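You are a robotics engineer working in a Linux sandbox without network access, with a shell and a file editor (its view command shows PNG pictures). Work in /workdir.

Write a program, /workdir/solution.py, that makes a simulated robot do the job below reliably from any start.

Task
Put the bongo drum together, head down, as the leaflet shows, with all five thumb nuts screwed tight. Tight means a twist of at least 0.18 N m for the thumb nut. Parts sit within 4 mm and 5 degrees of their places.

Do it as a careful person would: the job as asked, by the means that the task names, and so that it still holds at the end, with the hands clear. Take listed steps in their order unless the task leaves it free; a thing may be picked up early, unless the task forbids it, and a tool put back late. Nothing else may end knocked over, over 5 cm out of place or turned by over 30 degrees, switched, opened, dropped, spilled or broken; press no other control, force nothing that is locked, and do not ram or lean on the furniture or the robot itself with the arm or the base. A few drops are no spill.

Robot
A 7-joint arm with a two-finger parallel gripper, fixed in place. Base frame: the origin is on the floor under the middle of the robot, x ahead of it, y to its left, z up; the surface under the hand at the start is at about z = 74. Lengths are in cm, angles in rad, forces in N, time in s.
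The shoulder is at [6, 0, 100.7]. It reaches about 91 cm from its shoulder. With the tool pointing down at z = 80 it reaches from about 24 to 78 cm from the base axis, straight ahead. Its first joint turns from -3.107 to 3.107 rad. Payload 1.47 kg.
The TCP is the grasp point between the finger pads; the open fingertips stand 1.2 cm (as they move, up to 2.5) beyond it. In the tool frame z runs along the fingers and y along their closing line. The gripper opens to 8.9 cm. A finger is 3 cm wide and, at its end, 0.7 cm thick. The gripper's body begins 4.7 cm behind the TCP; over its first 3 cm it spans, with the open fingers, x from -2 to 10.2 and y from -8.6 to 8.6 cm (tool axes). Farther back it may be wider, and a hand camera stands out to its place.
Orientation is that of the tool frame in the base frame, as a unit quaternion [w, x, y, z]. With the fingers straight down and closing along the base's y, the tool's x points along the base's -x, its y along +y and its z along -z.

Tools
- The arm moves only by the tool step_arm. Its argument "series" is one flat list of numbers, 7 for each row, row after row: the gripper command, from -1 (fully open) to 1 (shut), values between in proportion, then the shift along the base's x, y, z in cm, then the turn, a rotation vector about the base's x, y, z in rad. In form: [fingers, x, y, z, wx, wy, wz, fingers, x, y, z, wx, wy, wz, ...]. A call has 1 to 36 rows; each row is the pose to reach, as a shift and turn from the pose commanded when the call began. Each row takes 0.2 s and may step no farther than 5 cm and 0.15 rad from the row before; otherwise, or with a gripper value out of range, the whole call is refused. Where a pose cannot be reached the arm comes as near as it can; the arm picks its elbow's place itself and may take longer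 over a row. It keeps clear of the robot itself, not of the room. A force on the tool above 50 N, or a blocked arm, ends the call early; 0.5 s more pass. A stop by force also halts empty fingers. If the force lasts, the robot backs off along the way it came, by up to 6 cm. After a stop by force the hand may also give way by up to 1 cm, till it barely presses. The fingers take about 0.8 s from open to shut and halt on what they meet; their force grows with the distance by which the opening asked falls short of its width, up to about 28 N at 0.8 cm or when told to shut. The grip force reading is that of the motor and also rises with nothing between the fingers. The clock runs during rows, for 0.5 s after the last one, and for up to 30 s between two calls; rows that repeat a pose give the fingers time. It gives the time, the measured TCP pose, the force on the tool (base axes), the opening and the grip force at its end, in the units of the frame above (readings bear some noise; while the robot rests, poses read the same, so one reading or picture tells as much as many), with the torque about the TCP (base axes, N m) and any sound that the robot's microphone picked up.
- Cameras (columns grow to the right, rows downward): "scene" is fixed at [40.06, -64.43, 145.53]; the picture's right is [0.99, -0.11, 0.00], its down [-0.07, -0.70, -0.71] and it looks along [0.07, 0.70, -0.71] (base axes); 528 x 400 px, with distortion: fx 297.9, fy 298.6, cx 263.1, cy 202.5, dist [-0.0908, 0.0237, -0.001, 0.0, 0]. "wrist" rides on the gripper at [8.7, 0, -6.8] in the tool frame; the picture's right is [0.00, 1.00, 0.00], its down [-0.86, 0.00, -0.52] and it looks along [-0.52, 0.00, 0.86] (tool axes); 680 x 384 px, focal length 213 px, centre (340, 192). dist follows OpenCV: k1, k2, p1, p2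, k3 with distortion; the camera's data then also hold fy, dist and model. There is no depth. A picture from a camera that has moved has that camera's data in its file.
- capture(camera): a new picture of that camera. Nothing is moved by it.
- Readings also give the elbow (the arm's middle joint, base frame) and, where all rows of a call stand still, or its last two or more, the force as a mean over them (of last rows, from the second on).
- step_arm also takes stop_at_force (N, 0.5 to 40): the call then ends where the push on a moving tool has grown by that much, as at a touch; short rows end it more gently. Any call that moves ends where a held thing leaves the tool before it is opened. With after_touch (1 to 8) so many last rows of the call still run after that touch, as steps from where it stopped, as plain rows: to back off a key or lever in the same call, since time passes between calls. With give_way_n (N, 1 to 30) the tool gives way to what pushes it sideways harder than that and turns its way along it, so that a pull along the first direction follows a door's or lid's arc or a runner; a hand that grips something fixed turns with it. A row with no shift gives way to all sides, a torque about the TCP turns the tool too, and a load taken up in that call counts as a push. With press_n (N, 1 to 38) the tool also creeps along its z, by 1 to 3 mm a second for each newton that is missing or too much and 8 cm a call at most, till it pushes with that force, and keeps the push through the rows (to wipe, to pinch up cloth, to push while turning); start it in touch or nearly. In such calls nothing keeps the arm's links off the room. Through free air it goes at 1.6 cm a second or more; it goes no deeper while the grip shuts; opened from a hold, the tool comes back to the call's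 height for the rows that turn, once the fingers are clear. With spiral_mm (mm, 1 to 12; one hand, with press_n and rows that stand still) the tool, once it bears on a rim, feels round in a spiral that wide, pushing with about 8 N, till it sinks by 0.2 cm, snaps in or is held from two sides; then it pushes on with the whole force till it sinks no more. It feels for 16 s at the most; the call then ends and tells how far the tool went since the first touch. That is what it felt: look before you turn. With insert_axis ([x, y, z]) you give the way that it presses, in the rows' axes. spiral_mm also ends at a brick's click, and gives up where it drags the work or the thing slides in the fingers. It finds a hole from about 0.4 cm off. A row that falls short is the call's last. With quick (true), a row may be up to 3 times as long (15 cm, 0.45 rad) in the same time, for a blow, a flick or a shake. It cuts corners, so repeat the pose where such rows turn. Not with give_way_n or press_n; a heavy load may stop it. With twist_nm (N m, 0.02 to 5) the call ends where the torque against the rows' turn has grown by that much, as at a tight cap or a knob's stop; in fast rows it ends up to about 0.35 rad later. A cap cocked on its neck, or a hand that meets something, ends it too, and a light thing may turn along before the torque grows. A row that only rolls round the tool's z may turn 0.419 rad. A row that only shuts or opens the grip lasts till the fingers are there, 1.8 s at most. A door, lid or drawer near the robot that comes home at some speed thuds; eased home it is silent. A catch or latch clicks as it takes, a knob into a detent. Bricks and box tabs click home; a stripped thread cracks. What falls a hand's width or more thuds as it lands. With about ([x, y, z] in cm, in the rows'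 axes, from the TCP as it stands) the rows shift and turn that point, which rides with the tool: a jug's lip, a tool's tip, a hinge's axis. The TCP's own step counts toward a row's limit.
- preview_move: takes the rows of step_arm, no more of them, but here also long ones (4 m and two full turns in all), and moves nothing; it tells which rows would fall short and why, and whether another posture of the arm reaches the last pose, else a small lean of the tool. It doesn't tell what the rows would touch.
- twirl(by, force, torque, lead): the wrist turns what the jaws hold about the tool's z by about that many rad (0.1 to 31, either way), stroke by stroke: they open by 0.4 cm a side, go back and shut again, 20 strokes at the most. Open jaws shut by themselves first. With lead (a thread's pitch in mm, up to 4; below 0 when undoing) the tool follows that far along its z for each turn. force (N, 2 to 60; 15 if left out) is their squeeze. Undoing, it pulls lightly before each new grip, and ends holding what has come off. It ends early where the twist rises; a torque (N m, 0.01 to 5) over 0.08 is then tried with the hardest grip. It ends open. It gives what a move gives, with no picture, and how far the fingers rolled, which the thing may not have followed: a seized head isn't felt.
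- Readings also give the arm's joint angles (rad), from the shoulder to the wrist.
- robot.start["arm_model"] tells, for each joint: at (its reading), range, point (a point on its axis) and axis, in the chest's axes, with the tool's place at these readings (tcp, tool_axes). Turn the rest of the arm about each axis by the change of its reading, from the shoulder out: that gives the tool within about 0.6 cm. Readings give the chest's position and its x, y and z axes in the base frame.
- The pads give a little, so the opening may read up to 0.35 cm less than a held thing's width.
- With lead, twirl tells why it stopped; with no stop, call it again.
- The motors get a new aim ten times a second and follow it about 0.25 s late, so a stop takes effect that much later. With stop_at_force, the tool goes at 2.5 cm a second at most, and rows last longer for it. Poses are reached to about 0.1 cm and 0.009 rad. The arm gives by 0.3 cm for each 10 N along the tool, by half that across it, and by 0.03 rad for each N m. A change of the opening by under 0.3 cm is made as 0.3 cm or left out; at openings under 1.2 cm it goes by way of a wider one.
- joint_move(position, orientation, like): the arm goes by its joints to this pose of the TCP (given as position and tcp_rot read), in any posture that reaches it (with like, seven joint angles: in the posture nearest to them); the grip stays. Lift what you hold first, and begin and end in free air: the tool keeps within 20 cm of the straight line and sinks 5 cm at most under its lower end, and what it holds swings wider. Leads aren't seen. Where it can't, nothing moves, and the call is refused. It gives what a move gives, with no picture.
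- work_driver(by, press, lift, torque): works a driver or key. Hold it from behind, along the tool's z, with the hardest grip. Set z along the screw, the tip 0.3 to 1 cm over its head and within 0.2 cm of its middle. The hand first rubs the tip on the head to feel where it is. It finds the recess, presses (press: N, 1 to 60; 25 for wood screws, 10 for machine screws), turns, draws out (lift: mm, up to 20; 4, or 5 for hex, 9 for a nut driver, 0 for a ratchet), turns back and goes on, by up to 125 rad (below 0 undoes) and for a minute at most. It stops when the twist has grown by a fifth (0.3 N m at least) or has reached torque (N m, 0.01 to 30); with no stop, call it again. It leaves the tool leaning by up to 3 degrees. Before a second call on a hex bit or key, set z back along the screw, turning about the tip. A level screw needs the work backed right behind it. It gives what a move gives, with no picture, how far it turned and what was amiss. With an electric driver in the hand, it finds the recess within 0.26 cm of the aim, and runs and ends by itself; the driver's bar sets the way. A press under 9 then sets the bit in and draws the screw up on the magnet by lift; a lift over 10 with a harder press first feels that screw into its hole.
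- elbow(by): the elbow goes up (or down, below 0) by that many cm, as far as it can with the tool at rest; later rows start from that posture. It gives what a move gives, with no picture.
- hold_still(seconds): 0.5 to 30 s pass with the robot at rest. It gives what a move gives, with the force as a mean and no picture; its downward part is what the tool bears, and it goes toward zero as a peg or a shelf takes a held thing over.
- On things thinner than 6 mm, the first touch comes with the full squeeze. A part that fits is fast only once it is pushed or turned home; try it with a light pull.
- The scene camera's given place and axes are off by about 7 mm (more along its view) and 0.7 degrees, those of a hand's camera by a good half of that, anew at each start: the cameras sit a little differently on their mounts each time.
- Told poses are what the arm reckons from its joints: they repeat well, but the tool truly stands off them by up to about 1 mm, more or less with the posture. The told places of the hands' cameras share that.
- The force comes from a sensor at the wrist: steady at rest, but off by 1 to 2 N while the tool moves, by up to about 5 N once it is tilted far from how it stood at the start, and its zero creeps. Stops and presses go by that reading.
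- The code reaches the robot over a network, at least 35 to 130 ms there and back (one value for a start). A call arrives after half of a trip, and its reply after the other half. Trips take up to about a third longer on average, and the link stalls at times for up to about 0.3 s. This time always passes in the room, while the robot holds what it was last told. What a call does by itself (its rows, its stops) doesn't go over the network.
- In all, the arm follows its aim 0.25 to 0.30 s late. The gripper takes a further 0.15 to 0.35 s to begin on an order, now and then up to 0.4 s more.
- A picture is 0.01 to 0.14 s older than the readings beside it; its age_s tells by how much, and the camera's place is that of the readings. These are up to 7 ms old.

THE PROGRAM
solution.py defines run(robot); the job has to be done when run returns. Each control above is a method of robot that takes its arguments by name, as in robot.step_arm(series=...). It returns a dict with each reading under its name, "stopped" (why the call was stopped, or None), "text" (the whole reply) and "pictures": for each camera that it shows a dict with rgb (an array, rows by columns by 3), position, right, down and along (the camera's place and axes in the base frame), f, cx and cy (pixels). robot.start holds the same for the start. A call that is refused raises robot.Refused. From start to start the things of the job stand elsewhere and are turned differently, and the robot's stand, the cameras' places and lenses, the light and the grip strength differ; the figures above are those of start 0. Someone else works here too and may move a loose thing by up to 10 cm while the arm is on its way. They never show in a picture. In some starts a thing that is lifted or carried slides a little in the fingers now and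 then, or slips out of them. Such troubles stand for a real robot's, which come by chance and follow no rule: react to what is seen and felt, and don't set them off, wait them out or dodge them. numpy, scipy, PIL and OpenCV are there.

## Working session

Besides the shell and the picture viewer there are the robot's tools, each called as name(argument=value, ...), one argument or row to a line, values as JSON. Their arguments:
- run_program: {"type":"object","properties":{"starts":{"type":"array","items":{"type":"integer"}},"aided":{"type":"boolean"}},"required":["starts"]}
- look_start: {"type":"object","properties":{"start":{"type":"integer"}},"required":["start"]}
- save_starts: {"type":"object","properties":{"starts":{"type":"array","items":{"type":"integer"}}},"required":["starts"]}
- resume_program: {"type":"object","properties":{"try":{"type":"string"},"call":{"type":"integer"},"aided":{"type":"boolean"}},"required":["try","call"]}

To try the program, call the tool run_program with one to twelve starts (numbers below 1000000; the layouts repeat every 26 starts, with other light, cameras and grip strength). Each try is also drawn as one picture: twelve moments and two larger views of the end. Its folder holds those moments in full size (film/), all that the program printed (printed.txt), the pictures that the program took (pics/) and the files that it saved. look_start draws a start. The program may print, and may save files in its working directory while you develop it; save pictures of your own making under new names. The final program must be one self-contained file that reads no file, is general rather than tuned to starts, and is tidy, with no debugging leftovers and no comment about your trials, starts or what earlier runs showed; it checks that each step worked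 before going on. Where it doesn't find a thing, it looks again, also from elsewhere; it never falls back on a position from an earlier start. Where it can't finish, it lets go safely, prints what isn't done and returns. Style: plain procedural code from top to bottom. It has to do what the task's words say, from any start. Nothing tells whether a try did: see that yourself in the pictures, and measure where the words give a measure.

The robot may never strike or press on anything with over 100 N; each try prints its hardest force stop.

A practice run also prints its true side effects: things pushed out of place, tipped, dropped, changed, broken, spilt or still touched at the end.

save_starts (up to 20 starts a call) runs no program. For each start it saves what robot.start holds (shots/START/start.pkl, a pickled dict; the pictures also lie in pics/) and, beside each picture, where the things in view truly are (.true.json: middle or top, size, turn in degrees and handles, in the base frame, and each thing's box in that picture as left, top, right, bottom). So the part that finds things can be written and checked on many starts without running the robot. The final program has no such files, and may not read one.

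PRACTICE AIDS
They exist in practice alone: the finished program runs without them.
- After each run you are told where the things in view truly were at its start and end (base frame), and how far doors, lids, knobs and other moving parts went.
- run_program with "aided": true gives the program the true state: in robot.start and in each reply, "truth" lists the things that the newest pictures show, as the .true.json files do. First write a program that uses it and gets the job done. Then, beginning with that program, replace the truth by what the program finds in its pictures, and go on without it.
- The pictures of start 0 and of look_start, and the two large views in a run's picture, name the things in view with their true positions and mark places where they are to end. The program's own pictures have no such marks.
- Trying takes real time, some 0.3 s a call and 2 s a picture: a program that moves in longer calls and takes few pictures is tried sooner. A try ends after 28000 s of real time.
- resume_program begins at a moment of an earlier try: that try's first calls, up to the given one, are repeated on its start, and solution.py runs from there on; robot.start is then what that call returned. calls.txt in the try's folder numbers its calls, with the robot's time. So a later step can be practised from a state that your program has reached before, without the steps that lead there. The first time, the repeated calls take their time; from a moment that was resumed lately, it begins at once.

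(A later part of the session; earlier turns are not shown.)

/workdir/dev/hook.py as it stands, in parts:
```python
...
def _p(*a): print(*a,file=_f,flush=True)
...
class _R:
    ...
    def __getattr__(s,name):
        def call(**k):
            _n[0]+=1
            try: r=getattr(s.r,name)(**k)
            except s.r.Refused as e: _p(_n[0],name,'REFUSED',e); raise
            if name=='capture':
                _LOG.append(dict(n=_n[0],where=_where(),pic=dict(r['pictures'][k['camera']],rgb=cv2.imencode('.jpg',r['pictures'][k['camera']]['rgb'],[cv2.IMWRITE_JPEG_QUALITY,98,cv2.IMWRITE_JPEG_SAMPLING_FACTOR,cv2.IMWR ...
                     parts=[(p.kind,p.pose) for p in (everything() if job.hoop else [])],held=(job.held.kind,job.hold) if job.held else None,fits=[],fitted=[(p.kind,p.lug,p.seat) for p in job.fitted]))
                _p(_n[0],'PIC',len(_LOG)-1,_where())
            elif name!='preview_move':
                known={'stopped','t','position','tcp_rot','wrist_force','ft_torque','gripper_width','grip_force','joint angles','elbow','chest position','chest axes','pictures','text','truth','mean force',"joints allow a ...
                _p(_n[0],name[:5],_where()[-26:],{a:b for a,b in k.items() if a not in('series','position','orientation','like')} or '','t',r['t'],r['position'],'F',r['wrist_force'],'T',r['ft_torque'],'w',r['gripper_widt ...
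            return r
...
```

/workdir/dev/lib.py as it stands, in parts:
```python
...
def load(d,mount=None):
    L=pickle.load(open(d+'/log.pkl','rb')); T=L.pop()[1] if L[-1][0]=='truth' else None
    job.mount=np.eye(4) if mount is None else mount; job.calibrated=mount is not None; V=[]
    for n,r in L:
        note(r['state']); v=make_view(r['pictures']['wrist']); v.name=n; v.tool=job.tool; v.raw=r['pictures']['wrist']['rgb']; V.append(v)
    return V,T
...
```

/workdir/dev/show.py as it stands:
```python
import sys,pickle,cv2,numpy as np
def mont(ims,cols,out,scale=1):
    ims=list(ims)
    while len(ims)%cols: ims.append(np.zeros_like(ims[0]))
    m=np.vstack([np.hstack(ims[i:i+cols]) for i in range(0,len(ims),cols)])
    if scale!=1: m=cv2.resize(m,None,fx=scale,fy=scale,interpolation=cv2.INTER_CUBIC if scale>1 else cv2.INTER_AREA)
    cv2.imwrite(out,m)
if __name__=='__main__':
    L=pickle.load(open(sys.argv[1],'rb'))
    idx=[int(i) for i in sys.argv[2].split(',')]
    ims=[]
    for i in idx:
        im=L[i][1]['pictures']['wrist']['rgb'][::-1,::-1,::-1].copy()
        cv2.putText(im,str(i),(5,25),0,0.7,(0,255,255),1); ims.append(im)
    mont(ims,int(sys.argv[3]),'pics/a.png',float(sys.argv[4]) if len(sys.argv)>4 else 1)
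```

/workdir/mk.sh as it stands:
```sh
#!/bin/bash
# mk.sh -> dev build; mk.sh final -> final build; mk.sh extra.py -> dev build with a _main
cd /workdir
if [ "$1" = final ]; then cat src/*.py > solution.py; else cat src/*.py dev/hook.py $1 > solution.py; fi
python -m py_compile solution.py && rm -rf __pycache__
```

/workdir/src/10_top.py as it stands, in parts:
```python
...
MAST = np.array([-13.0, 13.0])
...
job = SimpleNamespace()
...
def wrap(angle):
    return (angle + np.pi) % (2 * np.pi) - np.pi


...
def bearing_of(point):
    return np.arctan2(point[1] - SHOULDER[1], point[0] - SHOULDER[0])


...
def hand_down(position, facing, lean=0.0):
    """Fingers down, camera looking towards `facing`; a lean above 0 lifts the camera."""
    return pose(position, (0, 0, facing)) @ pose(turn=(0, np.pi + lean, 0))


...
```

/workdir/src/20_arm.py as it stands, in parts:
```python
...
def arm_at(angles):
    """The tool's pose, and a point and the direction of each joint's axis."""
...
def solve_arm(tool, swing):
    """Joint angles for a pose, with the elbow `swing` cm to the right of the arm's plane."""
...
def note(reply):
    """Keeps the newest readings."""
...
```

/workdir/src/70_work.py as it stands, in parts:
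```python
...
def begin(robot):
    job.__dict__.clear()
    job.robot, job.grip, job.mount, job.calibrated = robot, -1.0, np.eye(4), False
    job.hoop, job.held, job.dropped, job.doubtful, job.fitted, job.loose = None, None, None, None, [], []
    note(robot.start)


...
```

```bash
cd /workdir && sed -n '/^=====/,$p' runs/013_start7/out.txt | head -24 | cut -c1-250; echo; sed -n '/^17[0-9] /,/^185 /p' runs/013_start8/out.txt | cut -c1-280
```

```text
===== ('fit_big_part', 'head') after call 45 real 86
46 step_ >take>close_on>set_fingers  t 74.9 [6.61, 45.29, 95.96] F [-0.1, -0.2, 0.1] T [0.02, -0.01, 0.01] w 2.97 q3 0.332  
47 step_ >take>close_on>travel>move  t 80.2 [-13.64, 39.38, 95.96] F [-0.3, -0.2, 0.2] T [0.01, -0.03, 0.02] w 2.97 q3 -0.07  
48 step_ >take>close_on>travel>move  t 81.7 [-15.58, 38.94, 96.04] F [-0.1, -0.2, 0.2] T [0.02, -0.02, 0.02] w 2.97 q3 -0.316  
49 joint e>close_on>travel>swing_to  t 85.6 [-15.63, 38.81, 96.0] F [-0.4, -0.2, 0.0] T [0.02, -0.04, 0.02] w 2.97 q3 2.128  
50 PIC 21 tch>take>close_on>confirm>look
      fit head 1 at [-23.25  35.39  74.  ] tilt [-0.  0.] d [-0.2  -0.06 -0.  ] [-0.  0.  0.] agree [  0.9 149. ]
51 step_ >take>close_on>travel>move  t 87.7 [-15.8, 38.81, 81.3] F [-0.3, -0.3, 0.0] T [0.03, -0.04, 0.01] w 2.97 q3 1.115  
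52 PIC 22 tch>take>close_on>confirm>look
      fit head 1 at [-23.28  35.39  74.  ] tilt [0. 0.] d [-0.03  0.    0.  ] [-0.  0.  0.] agree [  0.81 130.  ]
53 step_ t>fetch>take>close_on>move  t 88.9 [-15.81, 38.82, 80.4] F [-0.1, -0.2, 0.3] T [0.02, -0.03, 0.02] w 2.97 q3 1.058  
54 step_ ke>close_on>feel_down>move {'stop_at_force': 4.0} t 91.2 [-15.87, 38.77, 77.35] F [-0.2, -0.1, 0.3] T [0.01, -0.03, 0.0] w 2.97 q3 0.897  
55 step_ >take>close_on>set_fingers  t 92.6 [-15.87, 38.77, 77.36] F [0.0, -0.1, 0.3] T [0.01, -0.01, 0.02] w 0.71 q3 0.897  
56 step_ t_big_part>fetch>take>move  t 94.0 [-15.88, 38.7, 81.38] F [-0.2, -0.3, -0.3] T [0.05, -0.08, 0.0] w 0.71 q3 1.121  
57 PIC 23 art>fetch>take>check_hold>look
      fit head 1 at [-23.27  35.3   78.07] tilt [-0.12 -0.04] d [ 0.02 -0.02  0.05] [ 0.04 -0.12  0.13] agree [  0.82 119.  ] hold [-0.11 -8.11  3.36]
58 step_ art>carry_over>travel>move  t 95.5 [-15.91, 38.7, 90.69] F [-0.3, -0.2, 0.2] T [0.01, -0.03, 0.01] w 0.0 q3 1.916 stopped in row 4: the held thing left the tool; the commanded pose is now the measured one 
TROUBLE the head has slipped from the fingers rt>carry_over>travel>move>note
59 step_ recover>set_fingers  t 97.0 [-15.93, 38.67, 90.69] F [0.1, -0.2, 0.3] T [0.02, 0.01, 0.01] w 2.0 q3 1.915  
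60 step_ over>views_round>rise>move  t 98.2 [-15.87, 38.68, 94.74] F [-0.4, 0.1, 0.3] T [-0.02, -0.05, 0.01] w 2.0 q3 2.028  
61 step_ ews_round>rise>travel>move  t 99.3 [-15.87, 38.74, 95.94] F [-0.2, -0.2, 0.2] T [0.02, -0.04, 0.01] w 2.0 q3 2.053  
62 step_ er>views_round>travel>move  t 103.7 [-16.0, 38.67, 96.0] F [-0.2, -0.1, 0.4] T [0.02, -0.01, 0.01] w 2.0 q3 2.178  
63 joint iews_round>travel>swing_to  t 105.0 [-15.92, 38.7, 95.99] F [-0.2, 0.1, 0.3] T [-0.02, -0.03, 0.01] w 2.0 q3 1.873  
64 PIC 24 recover>views_round>look

170 step_ >lower_onto>feel_down>move {'stop_at_force': 3.0} t 288.9 [7.25, 50.78, 77.96] F [-0.2, 0.0, -0.1] T [-0.05, 0.01, -0.01] w 0.71 q3 0.129 stopped in row 7: TOUCH 
171 step_ t>leave>let_go>set_fingers  t 290.0 [7.25, 50.79, 77.99] F [0.1, 0.2, 0.9] T [0.02, 0.02, -0.02] w 1.85 q3 0.129  
172 step_ fit_big_part>move  t 292.8 [7.28, 50.76, 95.93] F [0.1, -0.1, 0.0] T [0.02, 0.03, -0.01] w 1.85 q3 0.187  
173 step_ um>views_round>travel>move  t 294.2 [9.82, 58.49, 96.06] F [-0.1, -0.4, -0.1] T [0.06, -0.01, -0.01] w 1.85 q3 0.152  
174 PIC 55 >measure_drum>views_round>look
175 step_ um>views_round>travel>move  t 298.4 [9.86, 58.47, 95.97] F [0.1, -0.4, -0.4] T [0.07, 0.01, -0.01] w 1.85 q3 0.471  
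176 joint iews_round>travel>swing_to  t 299.7 [9.79, 58.46, 96.03] F [-0.1, -0.5, -0.3] T [0.06, -0.01, -0.01] w 1.85 q3 0.037  
177 PIC 56 >measure_drum>views_round>look
178 step_ um>views_round>travel>move  t 303.9 [9.9, 58.44, 95.93] F [0.1, -0.3, -0.3] T [0.04, 0.02, -0.01] w 1.85 q3 0.337  
179 PIC 57 >measure_drum>views_round>look
      fit hoop 3 at [ 9.87 58.45 73.89] tilt [0.09 0.07] d [ 0.01 -0.01 -0.  ] [0.   0.   0.02] agree [  0.79 656.  ]
      fit head 3 at [ 9.9  58.53 74.65] tilt [ 0.26 -0.21] d [0.03 0.07 0.17] [ 0.28  0.16 -0.  ] agree [  0.91 498.  ]
===== ('fit_big_part', 'shell') after call 179 real 278
180 step_ >take>close_on>set_fingers  t 305.7 [9.89, 58.44, 95.93] F [0.3, -0.4, -0.2] T [0.06, 0.05, -0.01] w 3.44 q3 0.337  
181 step_ >take>close_on>travel>move  t 310.3 [-11.71, 63.44, 95.95] F [-0.5, 0.7, -0.6] T [-0.11, -0.06, -0.02] w 3.44 q3 0.019 stopped in row 20: the arm was blocked (arm near the robot's body); the commanded pose is now the measured one {'stops so far': 1}
TROUBLE the hand didn't get to its place art>fetch>take>close_on>travel
182 step_ recover>set_fingers  t 311.1 [-11.53, 63.5, 96.06] F [-0.1, -0.4, -0.2] T [0.07, -0.02, -0.01] w 3.44 q3 0.019  {'stops so far': 1}
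183 step_ er>views_round>travel>move  t 312.5 [-12.75, 63.66, 95.91] F [0.1, -0.3, 0.0] T [0.05, 0.02, -0.01] w 3.44 q3 -0.014 stopped in row 5: the arm was blocked (arm near the robot's body); the commanded pose is now the measured one {'stops so far': 2}
184 joint iews_round>travel>swing_to  t 313.4 [-12.76, 63.66, 95.98] F [0.0, -0.2, 0.0] T [0.03, 0.0, -0.01] w 3.44 q3 -0.014 the arm was blocked (arm near the robot's body); the commanded pose is now the measured one {'stops so far': 3}
TROUBLE the hand didn't get to its place recover>views_round>travel
185 step_ recover>set_fingers  t 314.2 [-12.77, 63.65, 95.94] F [-0.1, 0.0, -0.1] T [0.0, -0.01, -0.01] w 3.44 q3 -0.014  {'stops so far': 3}
```

View /workdir/runs/013_start8/film.png

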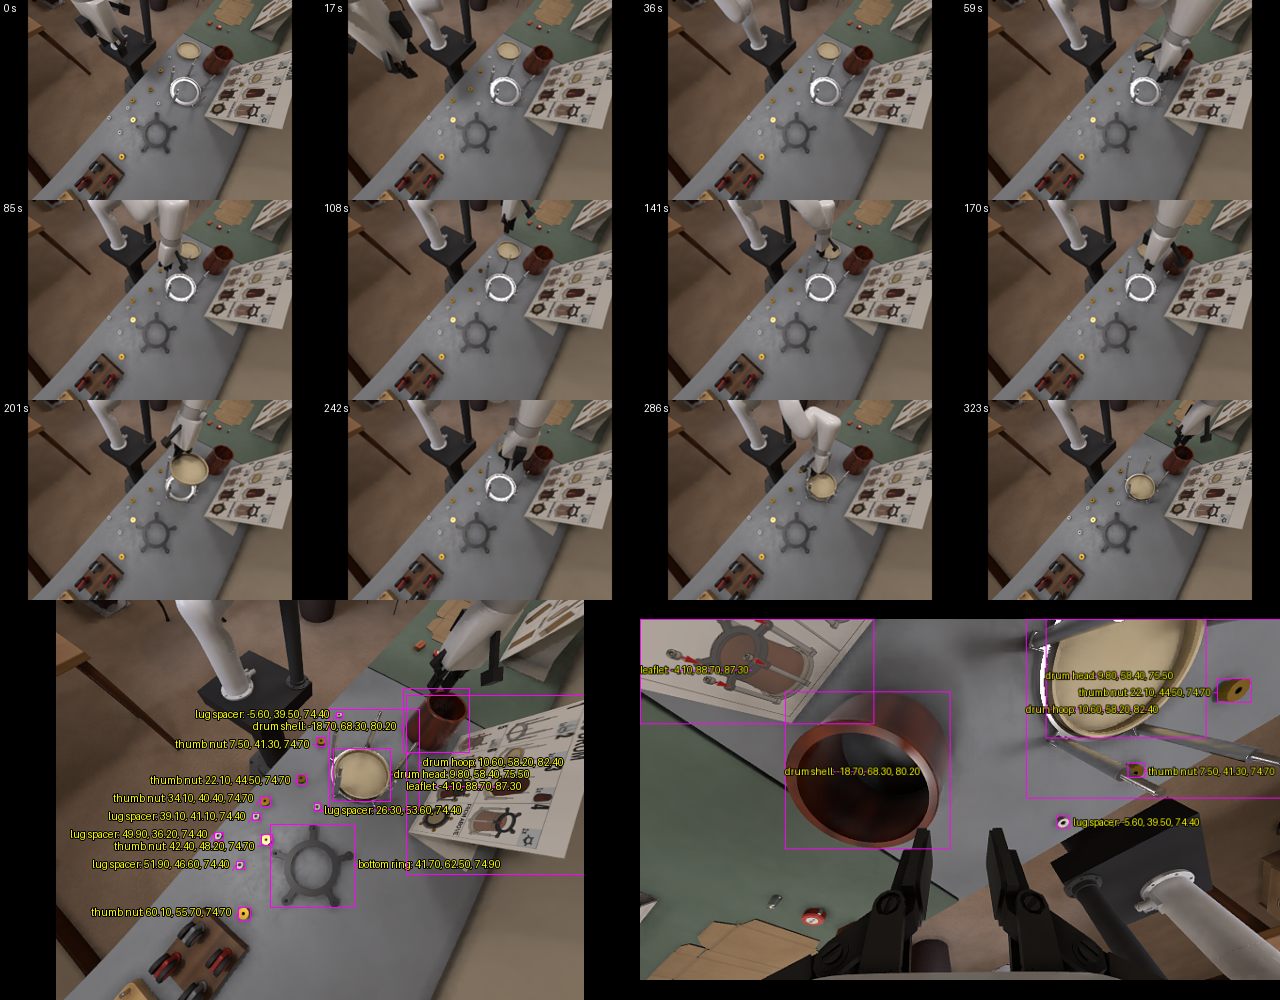

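```bash
cd /workdir && python -c "
import pickle,numpy as np
m=pickle.load(open('/workdir/shots/0/start.pkl','rb'))['arm_model']
for k in m: print(k,np.round(m[k],2).tolist())"; ls dev/*.py | xargs grep -l -i mast
```

```text
at [0.87, -0.37, 0.01, 2.22, 0.0, 1.29, -2.26]
range [[-3.05, 3.05], [-2.02, 2.06], [-3.05, 3.05], [-0.05, 3.16], [-3.05, 3.05], [-1.66, 3.11], [-3.05, 3.05]]
point [[6.0, 0.0, 0.0], [6.0, 0.0, 0.0], [-0.82, -8.15, 27.31], [2.27, -4.35, 29.21], [24.46, 22.78, 27.13], [24.46, 22.78, 27.13], [29.27, 28.66, 17.42]]
axis [[0.0, 0.0, 1.0], [-0.77, 0.64, 0.0], [-0.23, -0.28, 0.93], [-0.77, 0.63, -0.0], [0.61, 0.74, -0.28], [-0.77, 0.63, 0.0], [-0.0, -0.0, -1.0]]
dev/t10.pyTraceback (most recent call last):
  File "<string>", line 4, in <module>
    for k in m: print(k,np.round(m[k],2).tolist())
                        ~~~~~~~~^^^^^^^^
    return _wrapfunc(a, 'round', decimals=decimals, out=out)
    return _wrapit(obj, method, *args, **kwds)
    result = getattr(arr, method)(*args, **kwds)
numpy._core._exceptions._UFuncOutputCastingError: Cannot cast ufunc 'multiply' output from dtype('float64') to dtype('bool') with casting rule 'same_kind'
```

```bash
cd /workdir && python -c "
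import pickle,numpy as np
m=pickle.load(open('/workdir/shots/0/start.pkl','rb'))['arm_model']
print({k:v for k,v in m.items() if k not in ('at','range','point','axis')})"
python - <<'E'
def sub(f,a,b):
    s=open(f).read(); assert s.count(a)==1,(f,a,s.count(a)); open(f,'w').write(s.replace(a,b))
sub('/workdir/dev/hook.py',"'q3',r['joint angles'][2],","'q',np.round(r['joint angles'],2).tolist(),")
sub('/workdir/dev/hook.py',"_p(_n[0],name,'REFUSED',e); raise","_p(_n[0],name,'REFUSED',e,np.round(k.get('like',[]),2)); raise")
E
cat > dev/x2.py <<'E'


def _go(q):
    tool=arm_at(q)[0]; x,y,z,w=Rotation.from_matrix(tool[:3,:3]).as_quat().tolist()
    try: r=note(job.robot.joint_move(position=tool[:3,3].tolist(),orientation=[w,x,y,z],like=list(map(float,q))))
    except job.robot.Refused: return 'refused'
    if r['stopped']: return 'stopped'
    return 'ok' if np.abs(np.array(r['joint angles'])-q).max()<0.06 else 'other'
def _walk(q):
    q0=np.array(job.reply['joint angles']); n=int(np.abs(q-q0)[1:4].max()/0.5)+1
    for s in np.arange(1,n+1)/n:
        a=q0+s*(q-q0)
        for _ in range(20):
            if arm_at(a)[0][2,3]>106: break
            a[3]-=0.04; a[5]+=0.04
        res=_go(a)
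    return res
def _main(robot):
    begin(robot); out=[]
    part=int(abs(robot.start['position'][1])*100)%1
    safe=np.array([0.6,0,0,1.7,0,1.44,0]); _walk(safe)
    def post(t,u,fore,bearing):
        q2=np.hypot(t,u)*(1 if t>=0 else -1); q3=np.arctan(u/t) if t else np.pi/2
        q=np.array([0,q2,q3,fore-t,0,1.2,0.]); q[0]=wrap(bearing-bearing_of(arm_at(q)[1][4])+q3)-q3; return q
    rays=[(t,u,f,1.2,2.7) for t,f in((0.1,1.75),(0.4,1.75),(0.8,1.6),(0.25,1.95)) for u in(0,0.2,0.4,0.65)]
    rays+=[(t,u,1.75,1.1,-0.7) for t in(-0.25,-0.45,-0.65,-0.85) for u in(0,0.2,-0.2)]
    rays+=[(t,u,1.75,-1.9,-0.4) for t in(-0.45,-0.65,-0.85) for u in(0,)]
    for t,u,f,b0,b1 in rays:
        home=safe.copy(); home[0]=b0; q=post(t,u,f,b0); way=post(t,u,f,b0+0.1)[0]-q[0]
        if b0<0: _walk(safe); 
        _walk(home); res=_walk(q)
        if res!='ok': _p('RAY no start',t,u,res); continue
        lo,hi=0,b1-b0; q0=q[0]
        for i in range(7):
            mid=hi if i==0 else (lo+hi)/2; q[0]=q0+mid; res=_go(q)
            if res=='ok':
                lo=mid
                if i==0: break
            else:
                if res!='refused':
                    _p('   got',res,np.round(job.reply['joint angles'],2),'asked',q.round(2)); q[0]=q0+lo; _go(q)
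                hi=mid
        q[0]=q0+lo; out.append((t,u,f,b0+lo,b0+hi,q.copy(),hi-lo)); _p('RAY',t,u,f,np.degrees([b0+lo,b0+hi]),q)
        pickle.dump(out,open('rays.pkl','wb')); q[0]=q0; _go(q)
E
./mk.sh dev/x2.py
```

```text
{'slides': [False, False, False, False, False, False, False], 'tcp': [29.27, 28.66, 2.44], 'tool_axes': [[-1.0, 0.0, 0.0001], [0.0, 1.0, -0.0002], [-0.0001, -0.0002, -1.0]]}
```

run_program(
  starts=[8],
  aided=true,
)

```text
start 8: the program ran to its end; ended at 370 s after 297 calls; force stops 0; side effects: none; picture: runs/014_start8/film.png
truly, at the start (base frame, cm): drum hoop middle [11.0, 62.0, 82.4], turned -102.0 degrees; drum head middle [-19.5, 47.2, 74.9], turned -5.0 degrees; drum shell middle [-18.7, 68.3, 80.2], turned -85.0 degrees; bottom ring middle [41.7, 62.5, 74.9], turned -91.0 degrees; lug spacer middle [-5.6, 39.5, 74.4], turned -140.0 degrees; lug spacer middle [26.3, 53.6, 74.4], turned 108.0 degrees; lug spacer middle [39.1, 41.1, 74.4], turned -112.0 degrees; lug spacer middle [49.9, 36.2, 74.4], turned -104.0 degrees; lug spacer middle [51.9, 46.6, 74.4], turned 50.0 degrees; thumb nut middle [22.1, 44.5, 74.7], turned -149.0 degrees; thumb nut middle [60.1, 55.7, 74.7], turned 34.0 degrees; thumb nut middle [34.1, 40.4, 74.7], turned 107.0 degrees; thumb nut middle [42.4, 48.2, 74.7], turned -89.0 degrees; thumb nut middle [7.5, 41.3, 74.7], turned -75.0 degrees
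truly, at the end (base frame, cm): drum hoop middle [11.0, 62.0, 82.4], turned -102.0 degrees; drum head middle [-19.5, 47.2, 74.9], turned -5.0 degrees; drum shell middle [-18.7, 68.3, 80.2], turned -85.0 degrees; bottom ring middle [41.7, 62.5, 74.9], turned -91.0 degrees; lug spacer middle [-5.6, 39.5, 74.4], turned -140.0 degrees; lug spacer middle [26.3, 53.6, 74.4], turned 108.0 degrees; lug spacer middle [39.1, 41.1, 74.4], turned -112.0 degrees; lug spacer middle [49.9, 36.2, 74.4], turned -104.0 degrees; lug spacer middle [51.9, 46.6, 74.4], turned 50.0 degrees; thumb nut middle [22.1, 44.5, 74.7], turned -149.0 degrees; thumb nut middle [60.1, 55.7, 74.7], turned 34.0 degrees; thumb nut middle [34.1, 40.4, 74.7], turned 107.0 degrees; thumb nut middle [42.4, 48.2, 74.7], turned -89.0 degrees; thumb nut middle [7.5, 41.3, 74.7], turned -75.0 degrees
```

```bash
cd /workdir && grep -E '^RAY|   got' runs/014_start8/out.txt | cut -c1-170 | head -90
```

```text
   got other [ 1.88  0.1   0.08  1.64 -0.02  1.21  0.01] asked [1.95 0.1  0.   1.65 0.   1.2  0.  ]
   got other [ 1.61  0.1   0.16  1.66 -0.02  1.2   0.01] asked [1.76 0.1  0.   1.65 0.   1.2  0.  ]
   got other [ 1.53  0.1   0.15  1.65 -0.02  1.2   0.01] asked [1.67 0.1  0.   1.65 0.   1.2  0.  ]
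   got other [ 1.49  0.1   0.14  1.66 -0.02  1.2   0.01] asked [1.62 0.1  0.   1.65 0.   1.2  0.  ]
   got other [ 1.47  0.1   0.14  1.65 -0.02  1.2   0.01] asked [1.6  0.1  0.   1.65 0.   1.2  0.  ]
RAY 0.1 0 1.75 [90.24 91.58] [1.57 0.1  0.   1.65 0.   1.2  0.  ]
RAY 0.1 0.2 1.75 [121.13 122.47] [1.15 0.22 1.11 1.65 0.   1.2  0.  ]
RAY 0.1 0.4 1.75 [127.84 129.18] [1.19 0.41 1.33 1.65 0.   1.2  0.  ]
RAY 0.1 0.65 1.75 [141.27 142.61] [1.47 0.66 1.42 1.65 0.   1.2  0.  ]
   got other [ 1.94  0.4   0.08  1.35 -0.04  1.2   0.02] asked [2.   0.4  0.   1.35 0.   1.2  0.  ]
   got other [ 1.91  0.4   0.08  1.35 -0.04  1.2   0.02] asked [1.97 0.4  0.   1.35 0.   1.2  0.  ]
RAY 0.4 0 1.75 [111.73 113.07] [1.95 0.4  0.   1.35 0.   1.2  0.  ]
RAY 0.4 0.2 1.75 [122.47 123.81] [1.81 0.45 0.46 1.35 0.   1.2  0.  ]
RAY 0.4 0.4 1.75 [130.53 131.87] [1.76 0.57 0.79 1.35 0.   1.2  0.  ]
RAY 0.4 0.65 1.75 [135.9  137.24] [1.76 0.76 1.02 1.35 0.   1.2  0.  ]
   got other [ 1.73  0.8   0.08  0.8  -0.07  1.2   0.03] asked [1.76 0.8  0.   0.8  0.   1.2  0.  ]
   got other [ 1.64  0.8   0.08  0.81 -0.07  1.19  0.03] asked [1.67 0.8  0.   0.8  0.   1.2  0.  ]
RAY 0.8 0 1.6 [94.27 95.61] [1.65 0.8  0.   0.8  0.   1.2  0.  ]
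   got other [ 1.87  0.84  0.31  0.79 -0.06  1.21  0.02] asked [1.9  0.82 0.24 0.8  0.   1.2  0.  ]
   got other [ 1.84  0.83  0.31  0.8  -0.06  1.2   0.02] asked [1.87 0.82 0.24 0.8  0.   1.2  0.  ]
RAY 0.8 0.2 1.6 [111.73 113.07] [1.85 0.82 0.24 0.8  0.   1.2  0.  ]
RAY 0.8 0.4 1.6 [117.1  118.44] [1.86 0.89 0.46 0.8  0.   1.2  0.  ]
RAY no start 0.8 0.65 other
   got other [ 1.91  0.25  0.07  1.7  -0.02  1.2   0.02] asked [1.97 0.25 0.   1.7  0.   1.2  0.  ]
RAY 0.25 0 1.95 [111.73 113.07] [1.95 0.25 0.   1.7  0.   1.2  0.  ]
RAY 0.25 0.2 1.95 [122.47 123.81] [1.58 0.32 0.67 1.7  0.   1.2  0.  ]
RAY 0.25 0.4 1.95 [130.53 131.87] [1.49 0.47 1.01 1.7  0.   1.2  0.  ]
RAY 0.25 0.65 1.95 [142.61 143.96] [1.62 0.7  1.2  1.7  0.   1.2  0.  ]
RAY -0.25 0 1.75 [-40.11 -40.11] [-0.7  -0.25 -0.    2.    0.    1.2   0.  ]
RAY no start -0.25 0.2 other
RAY -0.25 -0.2 1.75 [-40.11 -40.11] [-1.54 -0.32  0.67  2.    0.    1.2   0.  ]
RAY -0.45 0 1.75 [-40.11 -40.11] [-0.7  -0.45 -0.    2.2   0.    1.2   0.  ]
RAY no start -0.45 0.2 other
RAY -0.45 -0.2 1.75 [-40.11 -40.11] [-1.29 -0.49  0.42  2.2   0.    1.2   0.  ]
RAY -0.65 0 1.75 [-40.11 -40.11] [-0.7  -0.65 -0.    2.4   0.    1.2   0.  ]
RAY -0.65 0.2 1.75 [-40.11 -40.11] [-0.23 -0.68 -0.3   2.4   0.    1.2   0.  ]
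RAY -0.65 -0.2 1.75 [-40.11 -40.11] [-1.17 -0.68  0.3   2.4   0.    1.2   0.  ]
RAY -0.85 0 1.75 [-20.77 -22.38] [-0.36 -0.85 -0.    2.6   0.    1.2   0.  ]
RAY -0.85 0.2 1.75 [-40.11 -40.11] [-0.29 -0.87 -0.23  2.6   0.    1.2   0.  ]
RAY -0.85 -0.2 1.75 [6.62 5.01] [-0.3  -0.87  0.23  2.6   0.    1.2   0.  ]
RAY no start -0.45 0 other
RAY -0.65 0 1.75 [-22.92 -22.92] [-0.4  -0.65 -0.    2.4   0.    1.2   0.  ]
RAY -0.85 0 1.75 [-92.75 -91.4 ] [-1.62 -0.85 -0.    2.6   0.    1.2   0.  ]
```

```bash
cd /workdir && grep -B2 'RAY no start' runs/014_start8/out.txt | sed 's/F \[.*q \[/q [/' | cut -c1-170; cat > dev/t12.py <<'E'
from lib import *
import re
job.robot=SimpleNamespace(start=pickle.load(open('shots/8/start.pkl','rb')))
def gaps(q):
    P=arm_at(q)[1]; f=np.linspace(P[3],P[4],9); return np.linalg.norm(f[:,:2]-MAST,axis=1),P[3]
for t,u,f,b0,b1,q,d in pickle.load(open('runs/014_start8/rays.pkl','rb')):
    print(t,u,f,round(np.degrees(b0)),*gaps(q))
for s,tool in (('blocked8',hand_down((-11.71,63.44,95.95),0)),('blocked8',hand_down((-12.75,63.66,95.91),0))):
    q=solve_arm(tool,0); print(s,q,*gaps(q))
E
python dev/t12.py | cut -c1-200
```

```text
147 joint   t 161.7 [19.48, 64.75, 106.73] q [1.02, 0.69, 0.46, 0.89, 0.0, 1.49, 0.0]  
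148 joint   t 162.9 [25.44, 68.53, 106.08] q [0.96, 1.01, 0.61, 0.46, 0.07, 1.55, -0.02]  
RAY no start 0.8 0.65 other
--
205 joint   t 227.9 [23.8, 42.62, 110.19] q [1.43, -0.16, -0.26, 1.85, 0.01, 1.32, -0.01]  
206 joint   t 229.2 [20.29, 42.73, 109.06] q [1.86, -0.3, -0.61, 2.0, 0.02, 1.2, -0.02]  
RAY no start -0.25 0.2 other
--
220 joint   t 254.4 [22.42, 40.13, 109.75] q [1.39, -0.25, -0.2, 1.95, -0.01, 1.32, 0.0]  
221 joint   t 255.5 [17.41, 37.5, 108.19] q [1.62, -0.48, -0.37, 2.2, 0.03, 1.2, -0.03]  
RAY no start -0.45 0.2 other
--
277 joint   t 337.2 [-9.39, -45.25, 108.65] q [-1.68, -0.0, -0.22, 1.7, 0.0, 1.44, 0.0]  
278 joint   t 339.3 [-6.71, -37.16, 108.1] q [-1.84, -0.45, -0.05, 2.2, -0.03, 1.2, 0.02]  
RAY no start -0.45 0 other
0.1 0 1.75 90 [19.58  18.955 19.332 20.654 22.759 25.452 28.568 31.983 35.611] [  5.968   8.144 129.328]
0.1 0.2 1.75 121 [18.526 15.542 13.358 12.4   12.946 14.829 17.626 20.975 24.652] [  5.269   9.93  128.749]
0.1 0.4 1.75 128 [19.118 16.043 13.703 12.517 12.809 14.491 17.158 20.428 24.056] [  6.098  13.871 127.033]
0.1 0.65 1.75 141 [16.755 13.589 11.275 10.398 11.298 13.627 16.801 20.43  24.311] [  2.66   18.958 123.4  ]
0.4 0 1.75 112 [13.158 12.93  14.132 16.454 19.499 22.982 26.733 30.652 34.684] [ -0.009  15.088 125.642]
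0.4 0.2 1.75 122 [13.004 11.837 12.232 14.058 16.856 20.226 23.929 27.831 31.86 ] [ -0.313  15.851 125.088]
0.4 0.4 1.75 131 [12.759 11.345 11.54  13.273 16.053 19.436 23.16  27.083 31.131] [ -1.18   17.803 123.446]
0.4 0.65 1.75 136 [13.196 12.126 12.589 14.438 17.232 20.591 24.281 28.173 32.193] [ -2.521  21.021 119.971]
0.8 0 1.6 94 [20.721 23.165 26.096 29.368 32.88  36.563 40.37  44.269 48.237] [  4.168  24.604 117.349]
0.8 0.2 1.6 112 [15.234 17.234 19.981 23.212 26.751 30.492 34.368 38.34  42.379] [ -2.107  23.649 116.852]
0.8 0.4 1.6 117 [14.457 16.377 19.109 22.357 25.928 29.706 33.622 37.631 41.708] [ -3.649  24.026 115.381]
0.25 0 1.95 112 [14.52  13.07  12.979 14.271 16.629 19.671 23.13  26.845 30.724] [  1.438  11.456 127.789]
0.25 0.2 1.95 122 [15.641 13.339 12.198 12.541 14.26  16.943 20.208 23.818 27.637] [  2.641  13.087 127.22 ]
0.25 0.4 1.95 131 [16.176 13.597 12.071 12.005 13.422 15.93  19.104 22.667 26.462] [  2.876  16.103 125.535]
0.25 0.65 1.95 143 [14.781 12.096 10.57  10.711 12.463 15.281 18.69  22.42  26.337] [  0.044  19.952 121.968]
-0.25 0 1.75 -40 [20.868 25.232 29.602 33.977 38.354 42.733 47.114 51.495 55.877] [  4.342   1.394 130.385]
-0.25 -0.2 1.75 -40 [23.337 27.179 31.165 35.246 39.393 43.586 47.814 52.068 56.343] [  9.08    5.447 129.798]
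-0.45 0 1.75 -40 [15.062 19.409 23.77  28.139 32.512 36.889 41.267 45.647 50.028] [ -0.135   5.166 129.363]
-0.45 -0.2 1.75 -40 [18.614 22.068 25.807 29.723 33.755 37.865 42.031 46.237 50.474] [  5.344   9.839 128.783]
-0.65 0 1.75 -40 [ 9.63  13.929 18.269 22.627 26.994 31.367 35.743 40.121 44.5  ] [ -4.368   8.732 127.198]
-0.65 0.2 1.75 -40 [12.125 15.687 19.585 23.655 27.82  32.044 36.307 40.595 44.902] [ -8.503   1.74  126.633]
-0.65 -0.2 1.75 -40 [14.852 17.62  20.947 24.608 28.474 32.472 36.558 40.707 44.901] [  1.819  13.997 126.633]
-0.85 0 1.75 -21 [ 6.632  9.838 13.713 17.827 22.046 26.32  30.626 34.951 39.29 ] [-11.344   6.579 123.977]
-0.85 0.2 1.75 -40 [ 8.722 11.422 14.943 18.83  22.898 27.064 31.29  35.554 39.845] [-12.728   4.282 123.433]
-0.85 -0.2 1.75 7 [ 6.321  8.69  12.228 16.186 20.32  24.54  28.81  33.109 37.429] [-11.983   6.762 123.433]
-0.65 0 1.75 -23 [10.103 14.154 18.359 22.633 26.943 31.275 35.619 39.973 44.333] [ -6.485   5.278 127.198]
-0.85 0 1.75 -93 [20.644 19.713 19.736 20.71  22.511 24.962 27.891 31.164 34.684] [  6.89   18.528 123.977]
blocked8 [ 1.843  0.715 -0.     1.043  0.     1.384 -1.299] [15.808 17.826 20.594 23.853 27.429 31.212 35.137 39.159 43.253] [ -0.231  22.319 119.38 ]
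blocked8 [ 1.857  0.744 -0.     0.996  0.     1.402 -1.284] [15.689 17.796 20.633 23.941 27.551 31.359 35.301 39.337 43.44 ] [ -0.696  22.733 118.707]
```

```bash
cd /workdir && cat > dev/t12.py <<'E'
from lib import *
import re
job.robot=SimpleNamespace(start=pickle.load(open('shots/8/start.pkl','rb')))
ok=[];bad=[]
for l in open('runs/014_start8/out.txt'):
    m=re.search(r' q (\[.*?\])',l)
    if m: ok.append(eval(m.group(1)))
    m=re.search(r'REFUSED.*\[(.*)\]',l)
    if m: bad.append([float(x) for x in m.group(1).split()])
def chain(q):
    P=arm_at(q)[1]; return np.vstack([np.linspace(P[1],P[3],12),np.linspace(P[3],P[4],16)])
OK=np.array([chain(q) for q in ok]); BAD=np.array([chain(q) for q in bad]); print(len(ok),len(bad))
res=[]
for x in np.arange(-16,-4,0.5):
  for y in np.arange(10,22,0.5):
    a=np.linalg.norm(OK[:,:,:2]-(x,y),axis=2).min(1); b=np.linalg.norm(BAD[:,:,:2]-(x,y),axis=2).min(1)
    res.append((b.max()-a.min(),x,y,a.min(),b.max()))
for r in sorted(res)[:6]: print(np.round(r,2))
_,x,y,_,_=min(res)
for t,u,f,b0,b1,q,d in pickle.load(open('runs/014_start8/rays.pkl','rb')):
    d=np.linalg.norm(chain(q)[:,:2]-(x,y),axis=1); print(t,u,f,round(np.degrees(b0)),d.min().round(1),d.argmin())
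for s,tool in (('blocked8',hand_down((-11.71,63.44,95.95),0)),('blocked8',hand_down((-12.75,63.66,95.91),0))):
    q=solve_arm(tool,0); d=np.linalg.norm(chain(q)[:,:2]-(x,y),axis=1); print(s,q,d.min(),d.argmin())
E
python dev/t12.py | cut -c1-200; ls runs/014_start8/film
```

```text
231 66
[ 6.39 -4.5  13.5   4.5  10.89]
[ 6.54 -4.5  14.    4.37 10.9 ]
[ 6.55 -5.   14.    4.85 11.4 ]
[ 6.58 -5.   13.5   4.81 11.39]
[ 6.63 -4.5  13.    4.27 10.9 ]
[ 6.64 -5.5  14.    5.26 11.9 ]
0.1 0 1.75 90 10.5 14
0.1 0.2 1.75 121 5.4 16
0.1 0.4 1.75 128 6.9 15
0.1 0.65 1.75 141 7.4 14
0.4 0 1.75 112 4.8 11
0.4 0.2 1.75 122 4.8 11
0.4 0.4 1.75 131 4.7 9
0.4 0.65 1.75 136 4.7 8
0.8 0 1.6 94 9.5 6
0.8 0.2 1.6 112 5.6 7
0.8 0.4 1.6 117 4.7 7
0.25 0 1.95 112 4.8 14
0.25 0.2 1.95 122 5.3 14
0.25 0.4 1.95 131 6.4 14
0.25 0.65 1.95 143 6.3 8
-0.25 0 1.75 -40 15.0 11
-0.25 -0.2 1.75 -40 15.8 11
-0.45 0 1.75 -40 9.4 11
-0.45 -0.2 1.75 -40 10.5 11
-0.65 0 1.75 -40 4.8 11
-0.65 0.2 1.75 -40 12.2 9
-0.65 -0.2 1.75 -40 6.3 11
-0.85 0 1.75 -21 8.9 9
-0.85 0.2 1.75 -40 10.8 8
-0.85 -0.2 1.75 7 7.7 15
-0.65 0 1.75 -23 8.5 11
-0.85 0 1.75 -93 11.1 8
blocked8 [ 1.843  0.715 -0.     1.043  0.     1.384 -1.299] 6.564220658213175 8
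blocked8 [ 1.857  0.744 -0.     0.996  0.     1.402 -1.284] 6.3135852900567135 7
00_0s.png
01_23s.png
02_40s.png
03_64s.png
04_87s.png
05_113s.png
06_136s.png
07_170s.png
08_211s.png
09_265s.png
10_313s.png
11_370s.png
```

View /workdir/runs/014_start8/film.png

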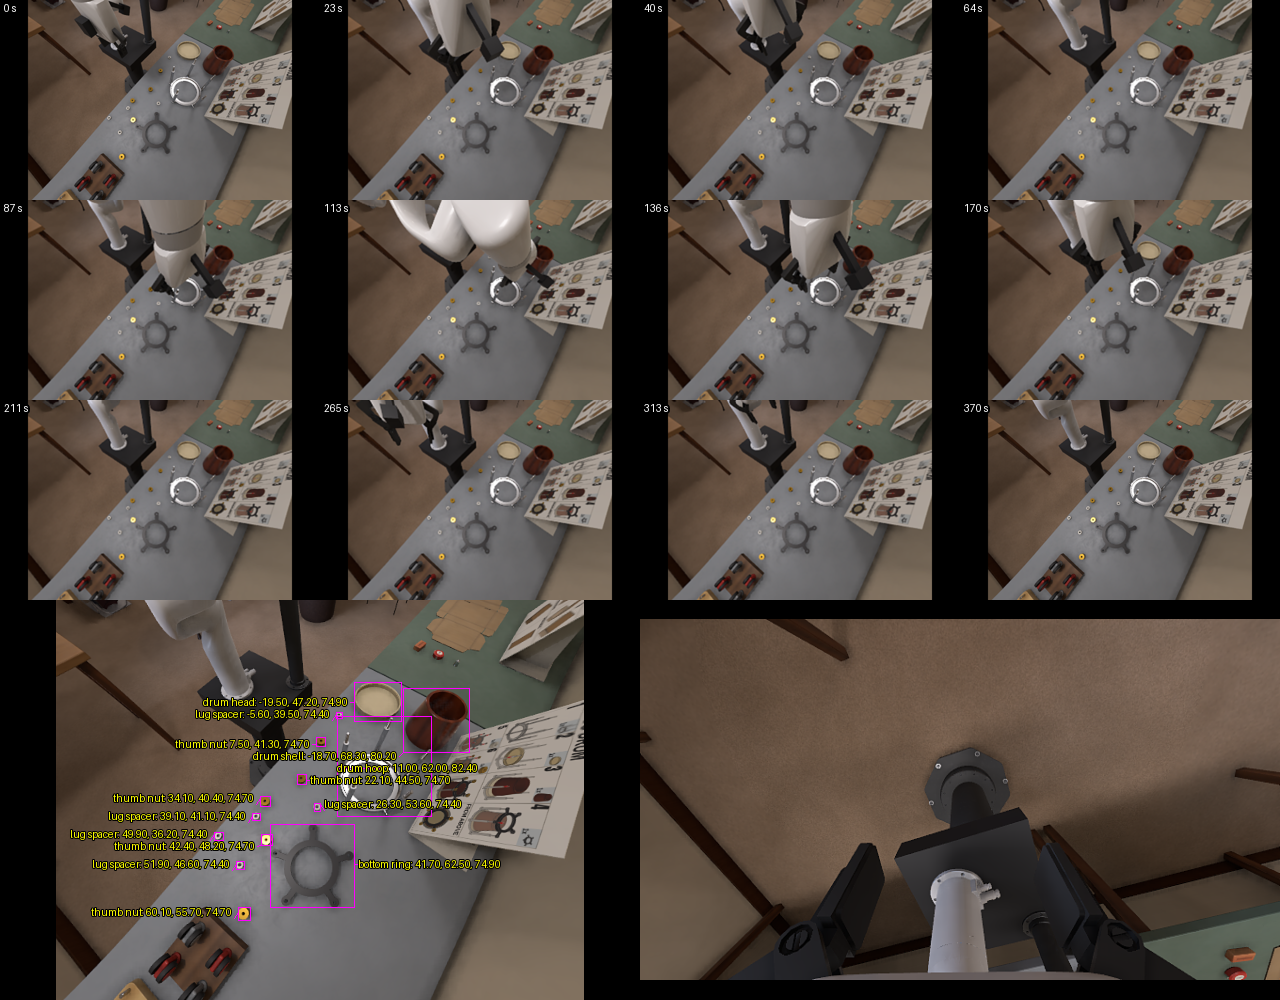

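```bash
cd /workdir && cat > dev/t12.py <<'E'
from lib import *
import re
job.robot=SimpleNamespace(start=pickle.load(open('shots/8/start.pkl','rb')))
ok=[]
for l in open('runs/014_start8/out.txt'):
    m=re.search(r' q (\[.*?\])',l)
    if m: ok.append(eval(m.group(1)))
R=pickle.load(open('runs/014_start8/rays.pkl','rb'))
B=[r for r in R if r[6]!=0 and (r[0],r[1]) not in((0.1,0),(0.8,0),(0.4,0),(0.25,0),(0.8,0.2)) and r[3]>-1]
def geo(q): _,P,A=arm_at(q); return P,A
GB=[geo(r[5]) for r in B]+[geo(solve_arm(hand_down((-12.75,63.66,95.91),0),0))]; GO=[geo(q) for q in ok]
def gap(g,p,full=False):
    P,A=g; x,y,r1,r2,r3,l1,l2=p
    pts=np.vstack([np.linspace(P[1],P[3],10)+np.linspace(0,1,10)[:,None]*l1*A[3],np.linspace(P[3],P[4],16)+np.linspace(1,0,16)[:,None]*l2*A[3]])
    d=np.linalg.norm(pts[:,:2]-(x,y),axis=1)-np.r_[np.full(10,r1),np.linspace(r2,r3,16)]
    return (d.min(),d.argmin()) if full else d.min()
for p0 in([-10,16,9,9,8,0,0],[-13,13,9,9,8,4,4],[-13,13,9,9,8,0,6],[-13,13,9,9,8,6,0]):
  for lat in (0,1):
    f=lambda p:np.r_[[gap(g,p)-0.25 for g in GB],[min(gap(g,p),0) for g in GO],np.array(p[5:])*(0.01 if lat else 10)]
    s=least_squares(f,np.array(p0,float)); print(s.x.round(1),round(s.cost,2),s.fun[:len(GB)].round(1))
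E
python dev/t12.py | cut -c1-200
```

```text
[-8.8 14.9  8.3  6.3 10.3  0.   0. ] 1.74 [-0.1  0.4 -0.3  0.  -0.4 -0.4 -0.3  0.1  0.2  0.   0.2  0.2  1.5]
[-8.1 15.2  3.7  5.6  9.4  5.6  0.3] 0.87 [-0.2  0.4 -0.2 -0.  -0.1 -0.1 -0.6 -0.1  0.2  0.2 -0.4  0.3  0.9]
[-8.8 14.9  8.3  6.3 10.2  0.   0. ] 1.75 [-0.1  0.4 -0.3  0.  -0.4 -0.4 -0.3  0.1  0.2  0.   0.2  0.2  1.5]
[-8.6 15.8  3.6  2.5  9.4  6.   3.4] 0.6 [-0.2  0.3 -0.1  0.1 -0.1 -0.  -0.5 -0.   0.1  0.2 -0.2  0.2  0.7]
[-8.8 14.9  8.3  6.3 10.2  0.   0. ] 1.75 [-0.1  0.4 -0.3  0.  -0.4 -0.4 -0.3  0.1  0.2  0.   0.2  0.2  1.5]
[   -8.9    17.7 -3222.3     1.9    -1.7     0.      9.5] 1.46 [ 0.5  0.3  0.1  0.3  0.8 -0.7  0.3 -0.  -0.1 -0.1  0.3  0.3  0.4]
[-8.8 14.9  8.3  6.3 10.2  0.   0. ] 1.75 [-0.1  0.4 -0.3  0.  -0.4 -0.4 -0.3  0.1  0.2  0.   0.2  0.2  1.5]
[-7.9 15.6  0.7  0.4  3.  10.5  8.4] 0.48 [ 0.   0.6  0.1  0.   0.1  0.2  0.3 -0.4 -0.   0.2 -0.1 -0.  -0.1]
```

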